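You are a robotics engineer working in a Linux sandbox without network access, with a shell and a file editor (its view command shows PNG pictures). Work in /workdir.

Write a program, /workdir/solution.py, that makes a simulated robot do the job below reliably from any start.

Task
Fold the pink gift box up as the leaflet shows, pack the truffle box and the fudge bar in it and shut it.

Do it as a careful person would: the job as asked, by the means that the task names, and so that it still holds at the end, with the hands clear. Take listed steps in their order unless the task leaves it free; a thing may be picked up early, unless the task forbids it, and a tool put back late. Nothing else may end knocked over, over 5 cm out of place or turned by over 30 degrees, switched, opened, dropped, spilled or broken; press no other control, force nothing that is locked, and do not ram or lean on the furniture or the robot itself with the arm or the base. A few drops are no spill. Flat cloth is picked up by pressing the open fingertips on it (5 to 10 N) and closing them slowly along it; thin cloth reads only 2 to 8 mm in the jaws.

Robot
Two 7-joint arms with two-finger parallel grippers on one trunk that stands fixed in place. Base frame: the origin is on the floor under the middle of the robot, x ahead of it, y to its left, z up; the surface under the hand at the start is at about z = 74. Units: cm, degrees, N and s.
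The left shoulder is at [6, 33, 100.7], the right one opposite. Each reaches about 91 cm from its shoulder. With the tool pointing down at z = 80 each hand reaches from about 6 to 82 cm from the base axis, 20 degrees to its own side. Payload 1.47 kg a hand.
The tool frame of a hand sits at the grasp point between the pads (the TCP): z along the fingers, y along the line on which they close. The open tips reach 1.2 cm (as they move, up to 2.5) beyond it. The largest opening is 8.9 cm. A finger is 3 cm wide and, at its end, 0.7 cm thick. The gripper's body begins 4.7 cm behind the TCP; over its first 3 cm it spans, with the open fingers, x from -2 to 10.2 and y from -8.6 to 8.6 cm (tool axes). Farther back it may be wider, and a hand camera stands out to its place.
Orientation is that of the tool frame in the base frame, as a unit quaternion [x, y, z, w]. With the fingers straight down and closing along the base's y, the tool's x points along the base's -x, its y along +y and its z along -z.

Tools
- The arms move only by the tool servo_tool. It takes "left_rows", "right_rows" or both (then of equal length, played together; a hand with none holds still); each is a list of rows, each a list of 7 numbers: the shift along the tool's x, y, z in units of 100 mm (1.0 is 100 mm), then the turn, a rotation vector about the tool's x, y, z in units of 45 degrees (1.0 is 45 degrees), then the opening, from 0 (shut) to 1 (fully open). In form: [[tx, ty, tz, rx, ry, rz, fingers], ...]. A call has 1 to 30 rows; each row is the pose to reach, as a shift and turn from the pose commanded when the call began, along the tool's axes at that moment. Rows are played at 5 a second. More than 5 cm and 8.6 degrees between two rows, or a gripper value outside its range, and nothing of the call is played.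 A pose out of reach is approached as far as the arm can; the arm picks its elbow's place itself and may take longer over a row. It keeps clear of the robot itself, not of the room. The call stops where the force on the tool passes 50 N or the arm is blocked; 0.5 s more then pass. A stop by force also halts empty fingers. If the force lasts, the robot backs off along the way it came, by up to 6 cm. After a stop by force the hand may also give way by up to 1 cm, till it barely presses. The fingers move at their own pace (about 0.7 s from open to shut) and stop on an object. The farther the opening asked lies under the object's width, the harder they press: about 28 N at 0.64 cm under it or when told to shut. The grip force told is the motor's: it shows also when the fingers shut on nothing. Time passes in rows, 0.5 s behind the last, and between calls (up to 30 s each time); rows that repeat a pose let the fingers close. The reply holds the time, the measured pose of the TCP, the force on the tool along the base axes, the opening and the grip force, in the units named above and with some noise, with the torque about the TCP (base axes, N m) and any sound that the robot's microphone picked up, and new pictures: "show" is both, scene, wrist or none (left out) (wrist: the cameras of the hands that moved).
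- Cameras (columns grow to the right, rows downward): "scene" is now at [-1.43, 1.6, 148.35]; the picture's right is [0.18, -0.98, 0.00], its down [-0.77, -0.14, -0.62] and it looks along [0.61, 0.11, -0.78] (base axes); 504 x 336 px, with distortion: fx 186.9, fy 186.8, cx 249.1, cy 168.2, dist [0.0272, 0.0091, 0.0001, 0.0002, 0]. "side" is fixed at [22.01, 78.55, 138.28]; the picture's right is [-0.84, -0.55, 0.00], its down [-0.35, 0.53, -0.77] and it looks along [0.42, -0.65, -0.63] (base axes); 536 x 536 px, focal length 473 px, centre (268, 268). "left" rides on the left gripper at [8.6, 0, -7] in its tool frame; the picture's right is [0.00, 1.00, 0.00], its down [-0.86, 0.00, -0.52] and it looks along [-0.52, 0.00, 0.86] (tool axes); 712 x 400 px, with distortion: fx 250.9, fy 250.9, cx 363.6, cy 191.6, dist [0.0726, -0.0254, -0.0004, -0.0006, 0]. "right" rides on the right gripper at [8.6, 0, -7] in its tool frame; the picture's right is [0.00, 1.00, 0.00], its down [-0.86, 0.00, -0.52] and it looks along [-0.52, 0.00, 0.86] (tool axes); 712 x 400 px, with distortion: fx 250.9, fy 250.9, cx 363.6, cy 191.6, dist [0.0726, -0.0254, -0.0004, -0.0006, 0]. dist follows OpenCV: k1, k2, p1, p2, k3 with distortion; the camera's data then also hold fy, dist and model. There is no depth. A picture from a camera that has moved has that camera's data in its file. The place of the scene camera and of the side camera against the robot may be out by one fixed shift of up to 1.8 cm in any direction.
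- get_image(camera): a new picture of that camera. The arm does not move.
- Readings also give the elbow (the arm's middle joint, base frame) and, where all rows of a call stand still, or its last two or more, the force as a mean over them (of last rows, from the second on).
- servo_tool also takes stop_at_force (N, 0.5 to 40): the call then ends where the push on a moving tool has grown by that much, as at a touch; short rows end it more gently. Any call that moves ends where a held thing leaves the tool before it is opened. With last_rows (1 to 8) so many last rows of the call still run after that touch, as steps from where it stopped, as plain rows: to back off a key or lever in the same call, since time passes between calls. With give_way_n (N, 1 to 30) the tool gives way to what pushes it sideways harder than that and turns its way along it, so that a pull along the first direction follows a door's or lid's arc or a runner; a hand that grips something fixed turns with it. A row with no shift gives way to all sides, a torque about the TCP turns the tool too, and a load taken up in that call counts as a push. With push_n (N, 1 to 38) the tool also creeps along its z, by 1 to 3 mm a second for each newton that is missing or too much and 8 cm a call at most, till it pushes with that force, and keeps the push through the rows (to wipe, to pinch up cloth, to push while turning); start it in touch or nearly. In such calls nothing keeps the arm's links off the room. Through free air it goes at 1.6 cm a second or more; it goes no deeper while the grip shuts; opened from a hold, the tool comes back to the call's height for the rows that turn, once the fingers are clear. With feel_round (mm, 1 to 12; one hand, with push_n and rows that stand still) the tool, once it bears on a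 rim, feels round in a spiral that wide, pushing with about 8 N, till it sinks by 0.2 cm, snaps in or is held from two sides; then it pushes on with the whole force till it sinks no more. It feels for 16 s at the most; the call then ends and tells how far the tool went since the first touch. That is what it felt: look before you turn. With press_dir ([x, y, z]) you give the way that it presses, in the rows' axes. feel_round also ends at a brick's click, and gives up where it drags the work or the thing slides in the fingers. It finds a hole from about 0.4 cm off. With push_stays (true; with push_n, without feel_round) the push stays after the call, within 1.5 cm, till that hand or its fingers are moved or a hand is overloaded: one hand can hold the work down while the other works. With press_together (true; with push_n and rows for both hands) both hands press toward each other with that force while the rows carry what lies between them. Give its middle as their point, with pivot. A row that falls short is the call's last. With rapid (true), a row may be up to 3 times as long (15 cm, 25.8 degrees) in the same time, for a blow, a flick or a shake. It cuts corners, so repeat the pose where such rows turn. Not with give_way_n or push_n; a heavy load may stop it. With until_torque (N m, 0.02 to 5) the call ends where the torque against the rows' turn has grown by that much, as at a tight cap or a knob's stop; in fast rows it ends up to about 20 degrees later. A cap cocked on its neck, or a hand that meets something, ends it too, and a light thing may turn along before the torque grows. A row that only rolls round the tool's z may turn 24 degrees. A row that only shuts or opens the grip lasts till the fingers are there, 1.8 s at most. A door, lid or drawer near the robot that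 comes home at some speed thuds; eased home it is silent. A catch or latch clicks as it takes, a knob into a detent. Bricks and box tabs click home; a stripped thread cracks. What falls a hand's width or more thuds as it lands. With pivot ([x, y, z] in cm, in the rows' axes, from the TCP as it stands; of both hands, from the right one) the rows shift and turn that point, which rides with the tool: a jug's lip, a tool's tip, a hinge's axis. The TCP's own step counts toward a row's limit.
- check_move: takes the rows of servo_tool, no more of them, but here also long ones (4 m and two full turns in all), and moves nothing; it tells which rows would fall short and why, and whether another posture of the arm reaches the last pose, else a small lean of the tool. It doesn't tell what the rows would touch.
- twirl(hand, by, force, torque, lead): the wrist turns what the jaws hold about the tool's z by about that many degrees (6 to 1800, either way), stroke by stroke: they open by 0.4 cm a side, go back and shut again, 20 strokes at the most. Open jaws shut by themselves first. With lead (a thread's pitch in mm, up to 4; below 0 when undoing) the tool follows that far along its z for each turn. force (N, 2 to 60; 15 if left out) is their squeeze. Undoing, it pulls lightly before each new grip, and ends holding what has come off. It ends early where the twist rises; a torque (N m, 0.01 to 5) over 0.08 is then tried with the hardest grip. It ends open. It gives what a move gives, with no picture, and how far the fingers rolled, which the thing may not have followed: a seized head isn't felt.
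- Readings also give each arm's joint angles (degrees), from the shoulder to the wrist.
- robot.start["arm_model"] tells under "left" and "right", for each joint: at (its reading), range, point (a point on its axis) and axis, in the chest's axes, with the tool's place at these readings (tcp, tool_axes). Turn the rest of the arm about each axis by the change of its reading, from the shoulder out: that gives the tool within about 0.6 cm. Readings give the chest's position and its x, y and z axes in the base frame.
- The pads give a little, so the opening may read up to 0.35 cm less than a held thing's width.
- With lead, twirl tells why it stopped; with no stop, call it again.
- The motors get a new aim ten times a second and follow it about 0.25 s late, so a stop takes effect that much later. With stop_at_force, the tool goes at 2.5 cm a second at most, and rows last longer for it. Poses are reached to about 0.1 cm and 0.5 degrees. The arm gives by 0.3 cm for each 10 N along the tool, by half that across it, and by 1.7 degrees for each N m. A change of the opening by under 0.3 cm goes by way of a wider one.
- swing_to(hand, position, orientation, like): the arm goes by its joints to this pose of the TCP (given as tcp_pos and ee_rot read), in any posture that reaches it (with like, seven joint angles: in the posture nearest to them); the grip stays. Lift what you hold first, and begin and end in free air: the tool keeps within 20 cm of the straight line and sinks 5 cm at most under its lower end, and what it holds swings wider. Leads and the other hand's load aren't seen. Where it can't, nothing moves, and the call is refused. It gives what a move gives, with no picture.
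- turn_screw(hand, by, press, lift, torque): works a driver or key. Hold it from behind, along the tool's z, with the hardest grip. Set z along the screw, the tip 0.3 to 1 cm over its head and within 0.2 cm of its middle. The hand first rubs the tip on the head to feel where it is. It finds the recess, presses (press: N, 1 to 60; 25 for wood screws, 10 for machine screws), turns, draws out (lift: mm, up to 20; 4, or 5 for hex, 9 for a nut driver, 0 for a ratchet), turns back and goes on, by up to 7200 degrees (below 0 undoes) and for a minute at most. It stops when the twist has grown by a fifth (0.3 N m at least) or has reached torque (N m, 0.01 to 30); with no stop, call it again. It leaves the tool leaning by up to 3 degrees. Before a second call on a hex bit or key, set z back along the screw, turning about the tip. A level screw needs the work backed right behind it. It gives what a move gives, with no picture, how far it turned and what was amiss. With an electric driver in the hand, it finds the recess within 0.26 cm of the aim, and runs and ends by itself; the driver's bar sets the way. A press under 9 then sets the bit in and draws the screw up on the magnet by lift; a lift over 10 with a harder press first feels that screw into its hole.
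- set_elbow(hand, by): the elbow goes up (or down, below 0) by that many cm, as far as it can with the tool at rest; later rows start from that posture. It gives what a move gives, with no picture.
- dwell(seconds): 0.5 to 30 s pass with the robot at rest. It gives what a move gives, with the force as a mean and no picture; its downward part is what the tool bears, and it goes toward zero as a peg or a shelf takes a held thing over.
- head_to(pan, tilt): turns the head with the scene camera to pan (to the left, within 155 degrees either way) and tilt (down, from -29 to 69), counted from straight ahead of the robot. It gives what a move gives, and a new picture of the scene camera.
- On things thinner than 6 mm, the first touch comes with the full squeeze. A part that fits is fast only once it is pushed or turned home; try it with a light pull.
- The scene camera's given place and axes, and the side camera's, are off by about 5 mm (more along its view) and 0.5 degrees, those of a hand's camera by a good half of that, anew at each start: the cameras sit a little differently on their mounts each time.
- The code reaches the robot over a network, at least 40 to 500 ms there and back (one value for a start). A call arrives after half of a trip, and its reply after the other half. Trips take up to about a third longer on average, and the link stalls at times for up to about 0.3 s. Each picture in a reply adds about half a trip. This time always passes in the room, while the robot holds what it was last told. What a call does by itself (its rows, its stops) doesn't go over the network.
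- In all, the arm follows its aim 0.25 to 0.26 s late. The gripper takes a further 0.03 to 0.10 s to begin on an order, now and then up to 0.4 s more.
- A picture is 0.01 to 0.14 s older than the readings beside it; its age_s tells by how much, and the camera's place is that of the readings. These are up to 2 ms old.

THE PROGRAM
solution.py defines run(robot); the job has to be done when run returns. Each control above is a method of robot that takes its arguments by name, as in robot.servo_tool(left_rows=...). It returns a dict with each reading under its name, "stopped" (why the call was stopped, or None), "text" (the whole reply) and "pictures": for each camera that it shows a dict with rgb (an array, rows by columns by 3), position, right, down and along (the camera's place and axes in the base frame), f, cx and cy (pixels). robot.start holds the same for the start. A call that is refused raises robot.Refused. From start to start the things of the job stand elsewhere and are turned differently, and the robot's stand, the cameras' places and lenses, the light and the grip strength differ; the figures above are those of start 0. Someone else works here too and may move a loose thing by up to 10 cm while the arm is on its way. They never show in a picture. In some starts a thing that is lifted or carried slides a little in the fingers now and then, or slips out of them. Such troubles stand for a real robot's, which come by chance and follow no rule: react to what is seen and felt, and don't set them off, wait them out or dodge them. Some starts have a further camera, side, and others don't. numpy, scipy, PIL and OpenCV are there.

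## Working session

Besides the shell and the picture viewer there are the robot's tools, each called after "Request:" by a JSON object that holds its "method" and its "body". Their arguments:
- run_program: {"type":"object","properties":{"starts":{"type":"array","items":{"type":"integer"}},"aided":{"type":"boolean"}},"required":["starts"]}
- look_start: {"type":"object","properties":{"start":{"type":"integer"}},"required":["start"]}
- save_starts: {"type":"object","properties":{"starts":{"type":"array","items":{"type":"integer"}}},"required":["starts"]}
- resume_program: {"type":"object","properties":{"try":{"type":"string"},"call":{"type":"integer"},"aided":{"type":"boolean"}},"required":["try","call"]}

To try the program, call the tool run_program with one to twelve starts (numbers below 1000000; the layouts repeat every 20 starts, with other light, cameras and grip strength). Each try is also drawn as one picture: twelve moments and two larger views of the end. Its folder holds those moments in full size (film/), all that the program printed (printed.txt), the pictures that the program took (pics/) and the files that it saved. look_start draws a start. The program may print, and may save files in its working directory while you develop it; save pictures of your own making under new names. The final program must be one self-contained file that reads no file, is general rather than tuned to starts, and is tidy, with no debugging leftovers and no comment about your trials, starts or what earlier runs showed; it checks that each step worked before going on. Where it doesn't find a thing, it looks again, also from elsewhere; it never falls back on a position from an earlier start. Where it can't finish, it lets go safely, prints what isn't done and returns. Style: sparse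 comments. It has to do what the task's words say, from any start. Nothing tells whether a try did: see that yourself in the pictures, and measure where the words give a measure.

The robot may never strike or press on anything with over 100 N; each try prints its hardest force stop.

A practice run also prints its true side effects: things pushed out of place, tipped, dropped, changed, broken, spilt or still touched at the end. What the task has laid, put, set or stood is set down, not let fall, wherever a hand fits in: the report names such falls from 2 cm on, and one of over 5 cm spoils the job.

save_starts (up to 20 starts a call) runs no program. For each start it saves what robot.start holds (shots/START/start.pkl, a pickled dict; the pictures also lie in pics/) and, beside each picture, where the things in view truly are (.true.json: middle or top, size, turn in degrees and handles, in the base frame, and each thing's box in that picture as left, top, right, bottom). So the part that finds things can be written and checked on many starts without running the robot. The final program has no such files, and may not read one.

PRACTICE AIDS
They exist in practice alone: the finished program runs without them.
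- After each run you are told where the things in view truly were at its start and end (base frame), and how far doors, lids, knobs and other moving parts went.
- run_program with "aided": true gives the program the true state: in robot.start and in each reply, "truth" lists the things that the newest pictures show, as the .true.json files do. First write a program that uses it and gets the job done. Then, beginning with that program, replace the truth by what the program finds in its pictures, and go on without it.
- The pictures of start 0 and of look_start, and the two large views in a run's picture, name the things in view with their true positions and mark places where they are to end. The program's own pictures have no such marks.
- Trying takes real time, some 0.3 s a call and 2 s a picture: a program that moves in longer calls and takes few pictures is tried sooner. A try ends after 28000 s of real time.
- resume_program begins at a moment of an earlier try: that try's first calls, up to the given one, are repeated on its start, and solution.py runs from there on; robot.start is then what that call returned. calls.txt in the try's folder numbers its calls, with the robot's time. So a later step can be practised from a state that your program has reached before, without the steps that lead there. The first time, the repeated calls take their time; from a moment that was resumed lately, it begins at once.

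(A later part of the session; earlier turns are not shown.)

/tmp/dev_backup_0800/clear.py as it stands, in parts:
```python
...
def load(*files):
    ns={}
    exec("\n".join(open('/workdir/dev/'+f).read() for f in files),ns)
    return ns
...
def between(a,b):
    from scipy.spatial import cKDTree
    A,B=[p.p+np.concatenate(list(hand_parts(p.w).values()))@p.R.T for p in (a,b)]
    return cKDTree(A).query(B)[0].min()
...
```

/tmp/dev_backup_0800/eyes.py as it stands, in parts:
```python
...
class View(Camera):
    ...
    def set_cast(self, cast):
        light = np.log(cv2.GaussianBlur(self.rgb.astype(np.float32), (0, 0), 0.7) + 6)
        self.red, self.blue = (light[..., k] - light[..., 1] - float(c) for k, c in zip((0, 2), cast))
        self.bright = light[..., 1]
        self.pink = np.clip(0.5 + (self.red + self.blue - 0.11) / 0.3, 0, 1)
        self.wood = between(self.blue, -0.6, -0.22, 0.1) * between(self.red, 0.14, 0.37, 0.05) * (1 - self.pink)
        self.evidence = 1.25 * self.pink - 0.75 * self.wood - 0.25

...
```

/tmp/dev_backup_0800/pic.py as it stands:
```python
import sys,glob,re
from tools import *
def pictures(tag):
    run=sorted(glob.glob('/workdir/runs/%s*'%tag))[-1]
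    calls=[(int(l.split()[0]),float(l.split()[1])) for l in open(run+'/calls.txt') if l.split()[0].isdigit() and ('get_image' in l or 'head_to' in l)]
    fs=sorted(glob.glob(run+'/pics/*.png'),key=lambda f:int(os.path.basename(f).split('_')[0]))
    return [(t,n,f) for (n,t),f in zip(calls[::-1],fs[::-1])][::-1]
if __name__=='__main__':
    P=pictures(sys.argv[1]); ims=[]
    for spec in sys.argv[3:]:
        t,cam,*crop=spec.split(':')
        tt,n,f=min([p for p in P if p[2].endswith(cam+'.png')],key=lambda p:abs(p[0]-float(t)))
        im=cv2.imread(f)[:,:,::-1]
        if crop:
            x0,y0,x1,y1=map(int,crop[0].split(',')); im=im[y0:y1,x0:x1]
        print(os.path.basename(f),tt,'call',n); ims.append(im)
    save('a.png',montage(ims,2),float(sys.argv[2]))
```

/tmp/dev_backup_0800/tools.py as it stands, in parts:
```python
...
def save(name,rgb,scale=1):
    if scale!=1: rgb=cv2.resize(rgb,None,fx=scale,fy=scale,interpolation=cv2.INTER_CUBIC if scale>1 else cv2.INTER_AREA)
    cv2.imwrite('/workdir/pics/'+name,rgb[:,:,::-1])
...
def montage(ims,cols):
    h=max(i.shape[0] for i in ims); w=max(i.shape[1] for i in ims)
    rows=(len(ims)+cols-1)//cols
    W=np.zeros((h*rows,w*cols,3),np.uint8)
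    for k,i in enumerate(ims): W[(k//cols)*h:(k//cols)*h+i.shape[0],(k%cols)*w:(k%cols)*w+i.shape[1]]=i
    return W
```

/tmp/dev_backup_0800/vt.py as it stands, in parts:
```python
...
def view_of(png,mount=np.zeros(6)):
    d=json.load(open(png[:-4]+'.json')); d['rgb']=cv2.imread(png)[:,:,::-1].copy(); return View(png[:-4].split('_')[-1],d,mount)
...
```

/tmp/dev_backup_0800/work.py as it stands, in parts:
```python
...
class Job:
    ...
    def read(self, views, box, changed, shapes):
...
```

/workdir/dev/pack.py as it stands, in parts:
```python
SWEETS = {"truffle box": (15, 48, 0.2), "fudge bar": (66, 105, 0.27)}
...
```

Request:
{"method": "run_program", "body": {"starts": [46,22], "aided": true}}

```text
start 46: the program ran to its end; ended at 786 s after 405 calls; force stops 0; side effects: none; picture: runs/063_start46/film.png
truly, at the start (base frame, cm): pink gift box middle [63.5, 28.6, 74.1], turned 25.0 degrees; truffle box middle [78.1, -1.0, 76.1], turned 127.0 degrees; pink gift box inside top [63.3, 29.0, 74.3], turned 25.0 degrees; fudge bar middle [69.8, -8.1, 76.1], turned 134.0 degrees; pink gift box left back ear middle [47.2, 31.7, 74.1], turned to 0.0 degrees (shut 90.0, open 0.0); pink gift box left wall top middle [47.6, 21.2, 74.1], turned to 0.0 degrees (shut 90.0, open 0.0); pink gift box left inner wall middle [44.5, 19.8, 74.1], turned to 0.0 degrees (shut 90.0, open 0.0); pink gift box left outer wall middle [50.8, 22.7, 74.1], turned to 0.0 degrees (shut 90.0, open 0.0); pink gift box left lid wing middle [44.3, 41.3, 74.1], turned to 0.0 degrees (shut 90.0, open 0.0); pink gift box left front ear middle [55.3, 14.1, 74.1], turned to -0.0 degrees (shut 90.0, open 0.0); pink gift box back wall middle [59.4, 37.5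, 74.1], turned to -0.0 degrees (shut 90.0, open 0.0); pink gift box lid middle [55.3, 46.2, 74.1], turned to 0.0 degrees (shut 90.0, open 0.0); pink gift box front wall middle [67.6, 19.7, 74.1], turned to 0.0 degrees (shut 90.0, open 0.0); pink gift box tuck flap middle [51.4, 54.7, 74.1], turned to -0.0 degrees (shut 90.0, open 0.0); pink gift box right back ear middle [71.7, 43.1, 74.1], turned to 0.0 degrees (shut 90.0, open 0.0); pink gift box right lid wing middle [66.2, 51.5, 74.1], turned to 0.0 degrees (shut 90.0, open 0.0)
truly, at the end (base frame, cm): pink gift box middle [51.3, 13.0, 74.1], turned -74.0 degrees; truffle box middle [50.4, 16.0, 75.2], turned -165.0 degrees; fudge bar middle [52.0, 9.9, 75.2], turned -164.0 degrees; pink gift box left wall top middle [48.4, 23.1, 80.5], turned to 79.9 degrees (shut 90.0, open 0.0); pink gift box right wall top middle [54.2, 2.9, 80.5], turned to 81.9 degrees (shut 90.0, open 0.0); pink gift box right front ear middle [50.5, 1.9, 77.3], turned to 89.6 degrees (shut 90.0, open 0.0); pink gift box left outer wall middle [48.4, 23.4, 77.3], turned to 89.6 degrees (shut 90.0, open 0.0); pink gift box left back ear middle [51.9, 24.1, 77.1], turned to 89.6 degrees (shut 90.0, open 0.0); pink gift box left lid wing middle [48.6, 22.4, 77.9], turned to 89.0 degrees (shut 90.0, open 0.0); pink gift box left inner wall middle [48.5, 22.8, 77.5], turned to 99.3 degrees (shut 90.0, open 0.0); pink gift box right outer wall middle [54.2, 2.6, 77.3], turned to 89.6 degrees (shut 90.0, open 0.0); pink gift box left front ear middle [44.8, 22.1, 77.3], turned to 89.6 degrees (shut 90.0, open 0.0); pink gift box right lid wing middle [53.9, 3.6, 77.9], turned to 89.0 degrees (shut 90.0, open 0.0); pink gift box right inner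 wall middle [54.1, 3.2, 77.4], turned to 97.4 degrees (shut 90.0, open 0.0); pink gift box right back ear middle [57.6, 3.9, 77.1], turned to 89.6 degrees (shut 90.0, open 0.0); pink gift box lid middle [51.3, 13.0, 80.2], turned to 90.9 degrees (shut 90.0, open 0.0)
truly, parts that move: pink gift box left back ear turns from 90 (shut) to 0 (open) degrees: 0 at the start, -2.5 to 139.4 on the way, 89.6 at the end; pink gift box left wall top turns from 90 (shut) to 0 (open) degrees: 0 at the start, -0.2 to 91 on the way, 79.9 at the end; pink gift box left inner wall turns from 90 (shut) to 0 (open) degrees: 0 at the start, 0 to 109.5 on the way, 99.3 at the end; pink gift box left outer wall turns from 90 (shut) to 0 (open) degrees: 0 at the start, -2.1 to 90.7 on the way, 89.6 at the end; pink gift box left lid wing turns from 90 (shut) to 0 (open) degrees: 0 at the start, -0.1 to 89 on the way, 89 at the end; pink gift box left front ear turns from 90 (shut) to 0 (open) degrees: -0 at the start, -59 to 167.5 on the way, 89.6 at the end; pink gift box back wall turns from 90 (shut) to 0 (open) degrees: -0 at the start, -0 to 136.8 on the way, 91.2 at the end; pink gift box lid turns from 90 (shut) to 0 (open) degrees: 0 at the start, -0.5 to 90.9 on the way, 90.9 at the end

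start 22: the program ran to its end; ended at 781 s after 378 calls; force stops 0; side effects: none; picture: runs/063_start22/film.png
truly, at the start (base frame, cm): pink gift box middle [56.8, 12.0, 74.1], turned -63.0 degrees; truffle box middle [45.5, -19.5, 76.1], turned 175.0 degrees; pink gift box inside top [57.1, 12.1, 74.3], turned -63.0 degrees; fudge bar middle [45.1, -30.5, 76.1], turned -178.0 degrees; marble slab middle [45.3, -25.0, 74.6], turned 178.0 degrees; pink gift box right front ear middle [54.2, -4.4, 74.1], turned to -0.0 degrees (shut 90.0, open 0.0); pink gift box left front ear middle [42.1, 19.6, 74.1], turned to -0.0 degrees (shut 90.0, open 0.0); pink gift box right inner wall middle [66.2, -6.7, 74.1], turned to 0.0 degrees (shut 90.0, open 0.0); pink gift box front wall middle [48.0, 7.6, 74.1], turned to 0.0 degrees (shut 90.0, open 0.0); pink gift box right wall top middle [64.6, -3.7, 74.1], turned to 0.0 degrees (shut 90.0, open 0.0); pink gift box right outer wall middle [63.1, -0.5, 74.1], turned to 0.0 degrees (shut 90.0, open 0.0); pink gift box left outer wall middle [50.5, 24.5, 74.1], turned to 0.0 degrees (shut 90.0, open 0.0); pink gift box left wall top middle [48.9, 27.6, 74.1], turned to 0.0 degrees (shut 90.0, open 0.0); pink gift box left inner wall middle [47.3, 30.6, 74.1], turned to 0.0 degrees (shut 90.0, open 0.0); pink gift box left back ear middle [59.3, 28.4, 74.1], turned to 0.0 degrees (shut 90.0, open 0.0); pink gift box back wall middle [65.5, 16.4, 74.1], turned to -0.0 degrees (shut 90.0, open 0.0)
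truly, at the end (base frame, cm): pink gift box middle [51.5, 12.7, 74.1], turned -73.0 degrees; truffle box middle [49.4, 15.8, 75.2], turned -163.0 degrees; pink gift box inside top [51.9, 12.8, 74.3], turned -73.0 degrees; fudge bar middle [52.1, 9.8, 75.2], turned -162.0 degrees; pink gift box left wall top middle [48.4, 22.8, 80.5], turned to 79.8 degrees (shut 90.0, open 0.0); pink gift box right wall top middle [54.6, 2.7, 80.5], turned to 82.9 degrees (shut 90.0, open 0.0); pink gift box right front ear middle [51.0, 1.5, 77.3], turned to 89.6 degrees (shut 90.0, open 0.0); pink gift box left lid wing middle [48.3, 21.9, 78.8], turned to 88.8 degrees (shut 90.0, open 0.0); pink gift box left outer wall middle [48.3, 23.1, 77.3], turned to 89.6 degrees (shut 90.0, open 0.0); pink gift box left back ear middle [51.8, 23.8, 77.1], turned to 89.6 degrees (shut 90.0, open 0.0); marble slab middle [45.3, -25.0, 74.6], turned 178.0 degrees; pink gift box right lid wing middle [54.0, 3.3, 78.8], turned to 88.8 degrees (shut 90.0, open 0.0); pink gift box left inner wall middle [48.5, 22.4, 77.5], turned to 99.5 degrees (shut 90.0, open 0.0); pink gift box right outer wall middle [54.7, 2.3, 77.3], turned to 89.6 degrees (shut 90.0, open 0.0); pink gift box right inner wall middle [54.5, 3.0, 77.4], turned to 96.4 degrees (shut 90.0, open 0.0); pink gift box left front ear middle [44.8, 21.6, 77.3], turned to 89.6 degrees (shut 90.0, open 0.0)
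truly, parts that move: pink gift box right front ear turns from 90 (shut) to 0 (open) degrees: -0 at the start, -68.5 to 166.5 on the way, 89.6 at the end; pink gift box left front ear turns from 90 (shut) to 0 (open) degrees: -0 at the start, -68.5 to 165 on the way, 89.6 at the end; pink gift box right inner wall turns from 90 (shut) to 0 (open) degrees: 0 at the start, -0.1 to 110.2 on the way, 96.4 at the end; pink gift box front wall turns from 90 (shut) to 0 (open) degrees: 0 at the start, 0 to 158.5 on the way, 87.4 at the end; pink gift box right wall top turns from 90 (shut) to 0 (open) degrees: 0 at the start, 0 to 97.3 on the way, 82.9 at the end; pink gift box right outer wall turns from 90 (shut) to 0 (open) degrees: 0 at the start, -0.1 to 90.5 on the way, 89.6 at the end; pink gift box left outer wall turns from 90 (shut) to 0 (open) degrees: 0 at the start, -0.9 to 90.4 on the way, 89.6 at the end; pink gift box left wall top turns from 90 (shut) to 0 (open) degrees: 0 at the start, -0.3 to 91.1 on the way, 79.8 at the end
```

```bash
cd /workdir/dev; ./lg 2 150 | grep -v "^   swing" | grep -v "^  approach .*[0-9] *| err" | sed -E 's/ real=.*\}//'
```

```text
== 063_start22/
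#1 folding the front wall up @13 t=15 (57,12,-63)
  drag 509/595 w5 [24 t=39]  moved [1.0, 2.7] -1.8 | err -0.13 0.05 0.2 
  drag 463/583 w2 [34 t=55]  | err -0.21 0.03 -0.0 
  drag 475/593 w3 [45 t=73]  | err -0.14 0.03 0.0 
  approach 205/278 w8 [51 t=84]  | err -0.04 -0.06 0.0 
  scoop_front 113/175 w10 [56 t=90]  | err 0.03 -0.03 0.0 
  raise_front 82/96 w5 [66 t=108] front=32 moved [0.1, 0.4] 0.1 | err 0.13 0.01 0.3 
  raise_front 516/548 w4 [75 t=131] front=83 Lfe=-33 Rfe=-31 | err -0.12 0.12 0.2 
#2 folding the back wall up @75 t=131 (58,6,-10)
  approach 395/439 w2 [78 t=139]  | err -0.15 0.12 -0.0 
  bring 512/547 w5 [88 t=157]  | err -0.15 0.04 0.1 
  approach 421/457 w4 [93 t=166]  | err -0.12 -0.03 0.2 
  raise_back 87/97 w10 [110 t=202] back=19 | err 0.01 0.22 0.3 
  raise_back 395/409 w4 [120 t=229] Rfe=-27 back=64 moved [-0.2, -0.5] -1.2 | err -0.11 0.06 -0.1 
#3 folding the ears in @120 t=229 (61,-1,-11)
  approach 290/304 w2 [123 t=234]  | err -0.11 0.11 0.0 
  bring 487/530 w3 [131 t=253] back=57 | err -0.08 -0.10 0.2 
  approach 352/409 w2 [134 t=256]  | err -0.01 -0.01 0.4 
  fold_ears 210/259 w2 [141 t=273] Rbe=72 | err -0.02 0.03 0.0 
  fold_ears 223/258 w2 [146 t=287] Lfe=-19 Rfe=100 | err 0.04 -0.01 -0.1 Lfe+11 Rfe+11
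  fold_ears 199/220 w2 [158 t=312] Lbe=73 | err -0.16 -0.13 0.1 Rfe+5
  fold_ears 200/217 w2 [163 t=327] Lfe=94 | err -0.18 -0.12 -0.0 Lfe+7 Rfe+6
#4 folding the side walls up @165 t=333 (48,18,-90)
  raise_sides 38/48 w4? 259/405 w6 [174 t=343] back=60 moved [0.0, 0.2] 1.1 | err -0.09 0.23 0.9 back+4 Lfe+5
  raise_sides 174/186 w5 [182 t=363] back=58 Lo=47 | err -0.17 -0.04 0.3 Lfe+4
  raise_sides 50/68 w2 [193 t=383]  | err 0.09 -0.02 0.3 Rfe+4
  raise_sides 161/177 w4 [201 t=400] Lbe=71 Ro=48 | err -0.01 0.02 -0.0 
#5 rolling the right wall in @204 t=408 (48,18,-89)
  approach 283/312 w6 [207 t=410]  | err -0.00 -0.02 -0.1 
  roll_side 196/209 w22 [215 t=430] Lo=40 Ro=91 moved [-0.2, -0.4] -0.9 | err -0.02 0.04 0.3 Lbe-13
   ! [230] heard: click, click
  latch True [2.19, 2.13, 2.1, 1.89, 1.79, 1.66, 1.63, 1.48, 1.26, 0.94, 0.94, 0.94, 1.37, 3.46]
#6 rolling the left wall in @237 t=478 (47,18,-90)
  roll_side 91/103 w2 [249 t=500] Lo=89 Lt=9 | err 0.04 0.20 0.2 
   ! [253] stopped in row 3 (left hand): the held thing left the tool
   ! [260] heard: click, click
  latch True [2.24, 2.0, 1.83, 1.73, 1.47, 0.97, 0.97, 0.97, 1.35, 3.48]
#7 packing the truffle box @267 t=539 (47,18,-91)
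  pack 282/285 w10 [269 t=539] back=90 moved [-0.3, -0.4] 1.1 | err -0.12 -0.01 0.3 
  truffle box [271] at [37.8 -1.8  0.6] err [-0.  -0.  -0.6] 1 tilt 0
  approach 177/227 w2 [274 t=547]  | err -0.11 -0.01 0.4 
  bring 239/241 w13 [282 t=563] front=88 | err -0.15 -0.02 0.1 
  truffle box [287] at [ 30.3 -13.8   0.6] err [-0.   0.3 -0.6] -6 tilt 0
  truffle box [289] at [ 30.  -13.8   0.6] err [ 0.1  0.  -0.6] 1 tilt 0
  truffle box [294] at [-3.4 -0.9  8.8] err [-0.8 -0.1 -0.3] 2 tilt 0
  pack 84/84 w16 [298 t=596]  | err -0.04 0.14 0.3 
  truffle box [299] at [-3.2 -0.7  0.3] err [-0.1  0.   0. ] 0 tilt 0
#8 packing the fudge bar @302 t=605 (51,13,-75)
  pack 238/240 w14 [304 t=605]  | err -0.15 -0.03 0.1 
  fudge bar [306] at [ 40.4 -17.3   0.6] err [ 0.4 -0.  -0.6] -3 tilt 0
  fudge bar [313] at [ 40.6 -17.    0.6] err [ 0.1  0.1 -0.6] -2 tilt 0
  fudge bar [315] at [ 40.5 -17.    0.6] err [ 0.1  0.1 -0.6] -2 tilt 0
  fudge bar [320] at [ 3.  -1.4  8.8] err [-0.1 -0.   0. ] -1 tilt 0
  pack 91/102 w15 [324 t=643]  | err 0.08 0.07 0.4 
  fudge bar [325] at [2.7 0.1 0.3] err [-0.  -0.1  0. ] 1 tilt 0
#9 shutting the lid @328 t=651 (51,13,-75)
  approach 81/81 w8 [334 t=659]  | err 0.08 -0.11 0.5 
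  fold_wings 250/251 w4 [346 t=692] lid=35 Lw=90 Rw=89 moved [-0.3, 0.4] -0.0 | err -0.18 -0.01 -0.1 Lw+4
 - bend_tuck @346 (51,13,-75)
  backed 199/208 w7 [349 t=700] lid=38 Rw=92 | err -0.15 0.18 -0.0 Lw+6 Rw+6
  bend_tuck 289/290 w2 [362 t=736] lid=50 tuck=43 | err -0.15 0.00 -0.2 Lw+4
 - shut_lid @362 (52,13,-74)
  backed 227/248 w6 [365 t=745] front=78 | err -0.06 0.11 0.1 Lw+4 Rw+5
  shut_lid 321/322 w2 [378 t=780] front=87 lid=81 | err -0.14 0.02 -0.1 Rw+5
DONE @378 t=780 real=968 cpu=53
== 063_start46/
#1 folding the front wall up @13 t=17 (63,29,25)
  drag 493/591 w1 [24 t=37]  moved [-0.1, -2.1] -1.5 | err 0.03 0.04 -0.1 
  drag 476/535 w3 [35 t=54]  moved [0.7, -0.1] 1.4 | err -0.01 0.10 0.0 
  approach 208/281 w7 [41 t=64]  | err -0.13 -0.07 -0.0 
  scoop_front 122/179 w9 [47 t=71]  | err -0.03 -0.03 -0.0 
  raise_front 88/100 w8 [58 t=90] front=33 | err 0.10 -0.01 0.1 
  raise_front 509/537 w2 [65 t=108] front=81 Lfe=-30 Rfe=-29 | err -0.12 -0.00 0.1 
#2 folding the back wall up @65 t=108 (56,18,1)
  approach 433/470 w3 [68 t=114]  | err -0.16 -0.00 0.1 
  bring 510/540 w2 [77 t=130] Rfe=-24 | err -0.17 0.01 0.0 
  approach 424/456 w4 [80 t=134]  | err -0.15 0.01 0.2 
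  raise_back 89/115 w6 [97 t=166] back=18 | err 0.01 0.20 0.2 front+5 Lfe-4
  raise_back 431/448 w2 [105 t=189] Lfe=-27 Rfe=-22 back=64 | err -0.11 0.04 -0.0 
#3 folding the ears in @105 t=189 (61,16,1)
  approach 292/359 w4 [108 t=194]  | err -0.00 -0.04 0.0 
  bring 486/519 w4 [118 t=217] back=56 | err 0.00 -0.13 -0.0 
  approach 331/368 w3 [121 t=219]  | err 0.05 -0.11 0.1 
  fold_ears 224/258 w2 [128 t=236] Lfe=-19 lid=-1 Rbe=73 | err 0.08 0.03 -0.3 Lfe+7
  fold_ears 228/258 w3 [135 t=252] Rfe=95 | err 0.13 0.04 -0.1 Lfe+9 Rfe+8
  fold_ears 200/218 w7 [147 t=275] Lbe=74 | err -0.09 -0.06 0.2 Rfe+4
  fold_ears 204/220 w5 [152 t=289] Lfe=94 | err -0.13 -0.14 -0.0 Lfe+6 Rfe+4
#4 folding the side walls up @154 t=294 (50,14,-90)
  raise_sides 55/60 w4 [162 t=303] Rfe=92 back=58 | err -0.00 0.22 0.8 Lfe+6 Rfe+6
  raise_sides 174/185 w10 [168 t=317] Lo=48 | err -0.12 -0.04 0.2 Lfe+5 Rfe+6
  raise_sides 52/61 w3 [179 t=335]  | err 0.05 -0.14 0.3 Rfe+6
  raise_sides 172/183 w7 [187 t=350] Ro=46 | err 0.07 -0.05 -0.0 Rfe+5
#5 rolling the right wall in @190 t=359 (50,14,-89)
  approach 297/324 w3 [193 t=361]  | err 0.08 -0.03 -0.0 Rfe+4
  roll_side 221/242 w7 [201 t=379] Lo=41 Ro=91 moved [-0.2, -0.4] -0.7 | err 0.06 0.09 -0.2 Lbe-11
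   ! [203] stopped in row 8 (right hand): the held thing left the tool
   ! [212] heard: click, click
  latch True [1.98, 1.82, 1.73, 1.51, 0.97, 0.97, 0.97, 1.36, 3.46]
#6 rolling the left wall in @219 t=416 (49,14,-90)
  roll_side 123/162 w5 [231 t=436] Lo=91 | err 0.07 0.17 0.0 
   ! [235] stopped in row 3 (left hand): the held thing left the tool
   ! [241] heard: click, click
  latch True [2.29, 1.95, 1.86, 1.68, 0.95, 0.95, 0.95, 1.45, 3.43]
#7 packing the truffle box @248 t=469 (49,14,-90)
  pack 281/285 w15 [250 t=469] back=88 | err 0.00 -0.04 0.2 
  truffle box [252] at [17.4 27.3  0.6] err [-0.3  2.2 -0.6] 1 tilt 0
  bring 234/236 w7 [263 t=492] front=87 | err -0.01 -0.02 -0.2 
  truffle box [268] at [32.6 16.4  0.6] err [-0.1 -0.  -0.6] 1 tilt 0
  truffle box [270] at [32.6 16.4  0.6] err [-0.1 -0.  -0.6] 1 tilt 0
  truffle box [279] at [33.  15.6  0.6] err [ 1.   0.3 -0.6] -1 tilt 0
  approach 169/182 w4 [282 t=526]  | err -0.03 0.01 0.1 
  bring 237/240 w6 [290 t=542]  | err -0.04 -0.03 -0.1 
  truffle box [295] at [20.8 22.7  0.6] err [-0.   0.1 -0.6] 1 tilt 0
  truffle box [297] at [20.8 22.7  0.6] err [-0.   0.1 -0.6] -0 tilt 0
  truffle box [302] at [-3.1 -1.6  8.8] err [-0.2 -0.  -0.1] 1 tilt 0
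  pack 84/84 w10 [306 t=575]  | err 0.01 0.04 0.0 
  truffle box [307] at [-3.1  0.1  0.3] err [-0.   0.1 -0. ] 1 tilt 0
#8 packing the fudge bar @310 t=583 (51,13,-75)
  pack 242/243 w8 [312 t=583]  | err -0.03 -0.05 -0.1 
  fudge bar [314] at [25.3 12.4  0.6] err [ 0.1  0.2 -0.6] 0 tilt 0
  approach 171/183 w6 [317 t=590]  | err -0.06 0.02 0.0 
  bring 241/244 w8 [325 t=605]  | err -0.03 -0.06 -0.1 
  fudge bar [330] at [32.2 10.5  0.6] err [ 0.   0.1 -0.6] 0 tilt 0
  fudge bar [332] at [32.2 10.5  0.6] err [ 0.   0.1 -0.6] 1 tilt 0
  fudge bar [337] at [ 3.2 -1.5  8.8] err [-0.1 -0.  -0.2] 0 tilt 0
  pack 82/84 w10 [341 t=638]  | err 0.09 -0.01 0.1 
  fudge bar [342] at [3.  0.2 0.3] err [-0.2 -0.  -0. ] 1 tilt 0
#9 shutting the lid @345 t=646 (51,20,-75)
  approach 166/180 w2 [348 t=649]  | err -0.07 -0.05 0.1 
  bring 247/249 w8 [356 t=663]  | err -0.03 -0.07 0.1 
  approach 64/75 w12 [360 t=668]  | err -0.01 -0.08 0.3 
  fold_wings 252/252 w3 [372 t=701] lid=35 Lw=90 Rw=89 moved [-0.1, 0.3] -0.4 | err -0.08 -0.02 0.1 
 - bend_tuck @372 (51,13,-75)
  backed 201/213 w9 [375 t=708] front=80 lid=38 Rw=92 | err 0.04 0.06 0.1 Lw+6 Rw+6
  bend_tuck 285/289 w10 [388 t=743] lid=48 tuck=44 | err -0.06 0.03 0.1 Lw+4 Rw+4
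 - shut_lid @388 (51,13,-75)
  backed 234/250 w6 [391 t=750]  | err 0.05 0.09 0.1 Lw+4 Rw+5
  shut_lid 324/325 w3 [405 t=786] front=88 lid=85 | err -0.08 0.02 -0.1 Rw+4
DONE @405 t=786 real=981 cpu=54
```

View /workdir/runs/063_start22/film.png

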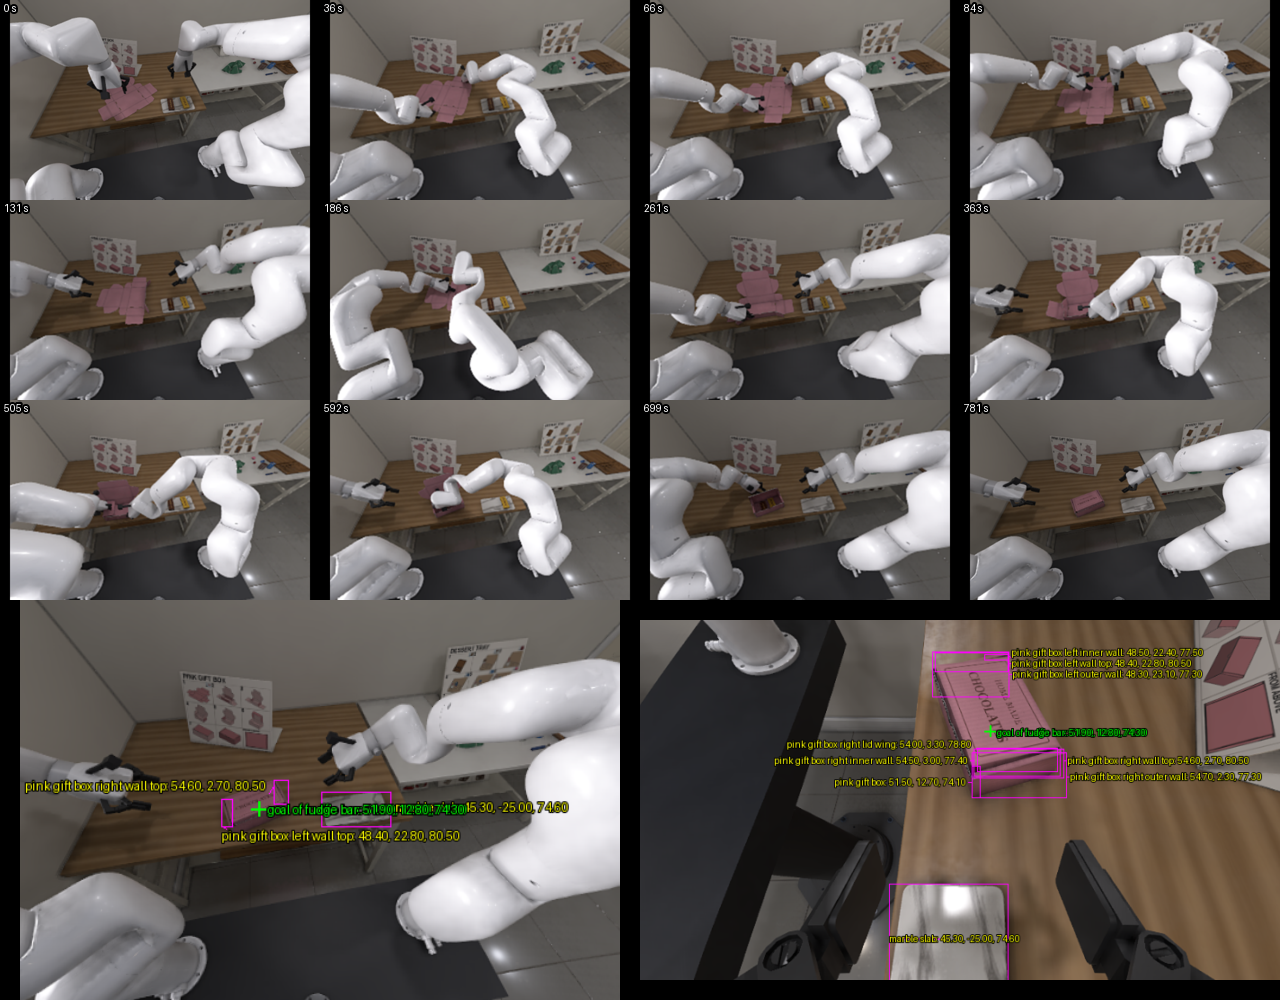

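```bash
cd /workdir/dev; tail -14 ../runs/063_start22/trace.txt | cut -c1-190 | grep servo; tail -14 ../runs/063_start46/trace.txt | cut -c1-190 | grep servo; cat > t32.py <<'E'
from vt import *
import pic
exec(open('work.py').read()); exec(open('grips.py').read()); exec(open('walls.py').read()); exec(open('sides.py').read()); exec(open('pack.py').read())
ims=[]
for run,call,name in [('063_start22',294,'truffle box'),('062_start26',292,'truffle box'),('062_start29',276,'truffle box'),('063_start22',320,'fudge bar')]:
    P={n:f for t,n,f in pic.pictures(run)}; S=pickle.load(open('/workdir/runs/%s/states.pkl'%run,'rb'))[-1]
    cam=P[call][:-4].split('_')[-1]; v=view_of(P[call],S['mounts'][cam]); v.set_cast(S['casts'][cam])
    low,high,least=SWEETS[name]; hue=np.degrees(np.arctan2(-v.blue,v.red)); e=between(hue,low,high,6)*between(np.hypot(v.red,v.blue),least,9,0.1)
    ims+=[v.rgb[60:400,200:520],np.uint8(np.dstack([e]*3)*255)[60:400,200:520]]
save('a.png',montage(ims,4),1.0)
E
python3 t32.py
```

```text
366 748.9 servo play<backed<__enter__<shut_lid<close_up [('l', 13, 3.6, [0.1, 0.1, -0.4], '-1 33 7 105 44 53 -13'), ('r', 13, 4.03, [0.2, 0.4, -0.8], '35 18 -14 106 17 52 -4')]
367 753.8 servo play<shut_lid<close_up [('l', 0, 3.6, [-0.4, 0.5, 1.1]), ('r', 21, 4.99, [0.0, 0.5, 1.2], '53 14 -2 117 -31 30 -31')]
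368 759.1 servo play<shut_lid<close_up [('l', 0, 3.6, [2.28, 0.9, 0.71]), ('r', 23, 5.22, [-1.94, 0.12, 5.04], '40 30 9 100 -13 44 -50')]
369 762.2 servo play<shut_lid<close_up [('l', 0, 3.6, [0.2, 0.6, 0.1]), ('r', 8, 0.03, [0.8, -0.8, 1.0], '39 24 11 99 -11 51 -51')]
370 765.5 servo play<shut_lid<close_up [('l', 0, 3.6, [-0.21, -0.19, 0.2]), ('r', 13, 0.03, [-1.41, -4.36, 18.47], '41 30 8 102 -17 38 -46')]
371 768.4 servo play<shut_lid<close_up [('l', 0, 3.6, [0.6, -0.4, -0.1]), ('r', 11, 0.03, [0.2, 0.6, 0.5], '24 6 7 121 -6 42 -71')]
372 770.7 servo play<backed<__exit__<shut_lid<close_up [('l', 8, 3.6, [-0.3, -0.4, 0.7], '-16 23 -1 102 36 76 -20'), ('r', 0, 0.03, [0.5, 0.3, 0.2])]
373 772.6 servo play<fly<park<park_both<backed<__exit__<shut_ [('l', 6, 8.85, [0.0, -0.4, 0.2], '-20 5 -5 116 32 83 -24'), ('r', 0, 0.03, [-0.1, -0.5, -0.8])]
375 776.9 servo play<swing<park<park_both<backed<__exit__<shu [('l', 2, 8.85, [-0.18, 0.06, 0.2], '-35 11 3 115 44 91 -136'), ('r', 0, 0.03, [0.0, -0.18, -0.13])]
376 780.0 servo play<fly<park<park_both<backed<__exit__<shut_ [('l', 0, 8.85, [-0.1, 0.4, 0.5]), ('r', 12, 8.9, [-0.4, -0.3, -0.1], '16 -2 -12 132 64 66 -124')]
392 753.6 servo play<backed<__enter__<shut_lid<close_up [('l', 13, 3.61, [0.1, 0.5, -0.9], '2 33 4 105 45 54 -15'), ('r', 13, 4.01, [0.1, 0.8, 0.0], '33 16 -11 108 16 50 -2')]
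393 758.4 servo play<shut_lid<close_up [('l', 0, 3.61, [0.9, 0.8, -0.4]), ('r', 21, 5.01, [-0.6, 0.7, 0.1], '50 14 1 116 -34 30 -27')]
394 763.5 servo play<shut_lid<close_up [('l', 0, 3.61, [2.69, 0.95, 0.37]), ('r', 23, 5.2, [-1.82, -1.46, 5.68], '38 30 12 100 -15 44 -47')]
395 766.7 servo play<shut_lid<close_up [('l', 0, 3.61, [-0.3, 0.2, 0.2]), ('r', 8, 0.01, [0.0, -0.1, -0.1], '37 24 14 99 -13 51 -48')]
396 770.0 servo play<shut_lid<close_up [('l', 0, 3.61, [-0.04, -0.16, 0.02]), ('r', 13, 0.01, [1.37, 0.05, 3.79], '39 31 11 102 -20 39 -43')]
397 771.5 servo play<shut_lid<close_up [('l', 0, 3.61, [-0.04, 0.03, -0.09]), ('r', 5, 0.01, [-0.95, -3.69, 11.22], '39 31 11 102 -20 38 -43')]
398 774.3 servo play<shut_lid<close_up [('l', 0, 3.61, [0.2, -0.9, 0.2]), ('r', 11, 0.01, [-0.6, -0.5, -0.2], '22 5 10 122 -7 41 -68')]
399 776.6 servo play<backed<__exit__<shut_lid<close_up [('l', 8, 3.61, [0.8, -1.3, 0.2], '-14 24 -4 100 36 78 -22'), ('r', 0, 0.01, [-0.2, 0.9, 0.2])]
400 778.5 servo play<fly<park<park_both<backed<__exit__<shut_ [('l', 6, 8.83, [-0.2, -0.3, 0.0], '-18 6 -8 115 32 84 -25'), ('r', 0, 0.01, [0.1, 0.3, -0.4])]
402 782.5 servo play<swing<park<park_both<backed<__exit__<shu [('l', 2, 8.83, [-0.16, 0.07, -0.07], '-33 11 1 115 44 91 -137'), ('r', 0, 0.01, [0.19, -0.11, 0.05])]
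403 785.5 servo play<fly<park<park_both<backed<__exit__<shut_ [('l', 0, 8.83, [-0.4, 0.4, 0.3]), ('r', 12, 8.82, [-0.1, -1.0, 0.4], '14 -2 -10 133 64 65 -124')]
```

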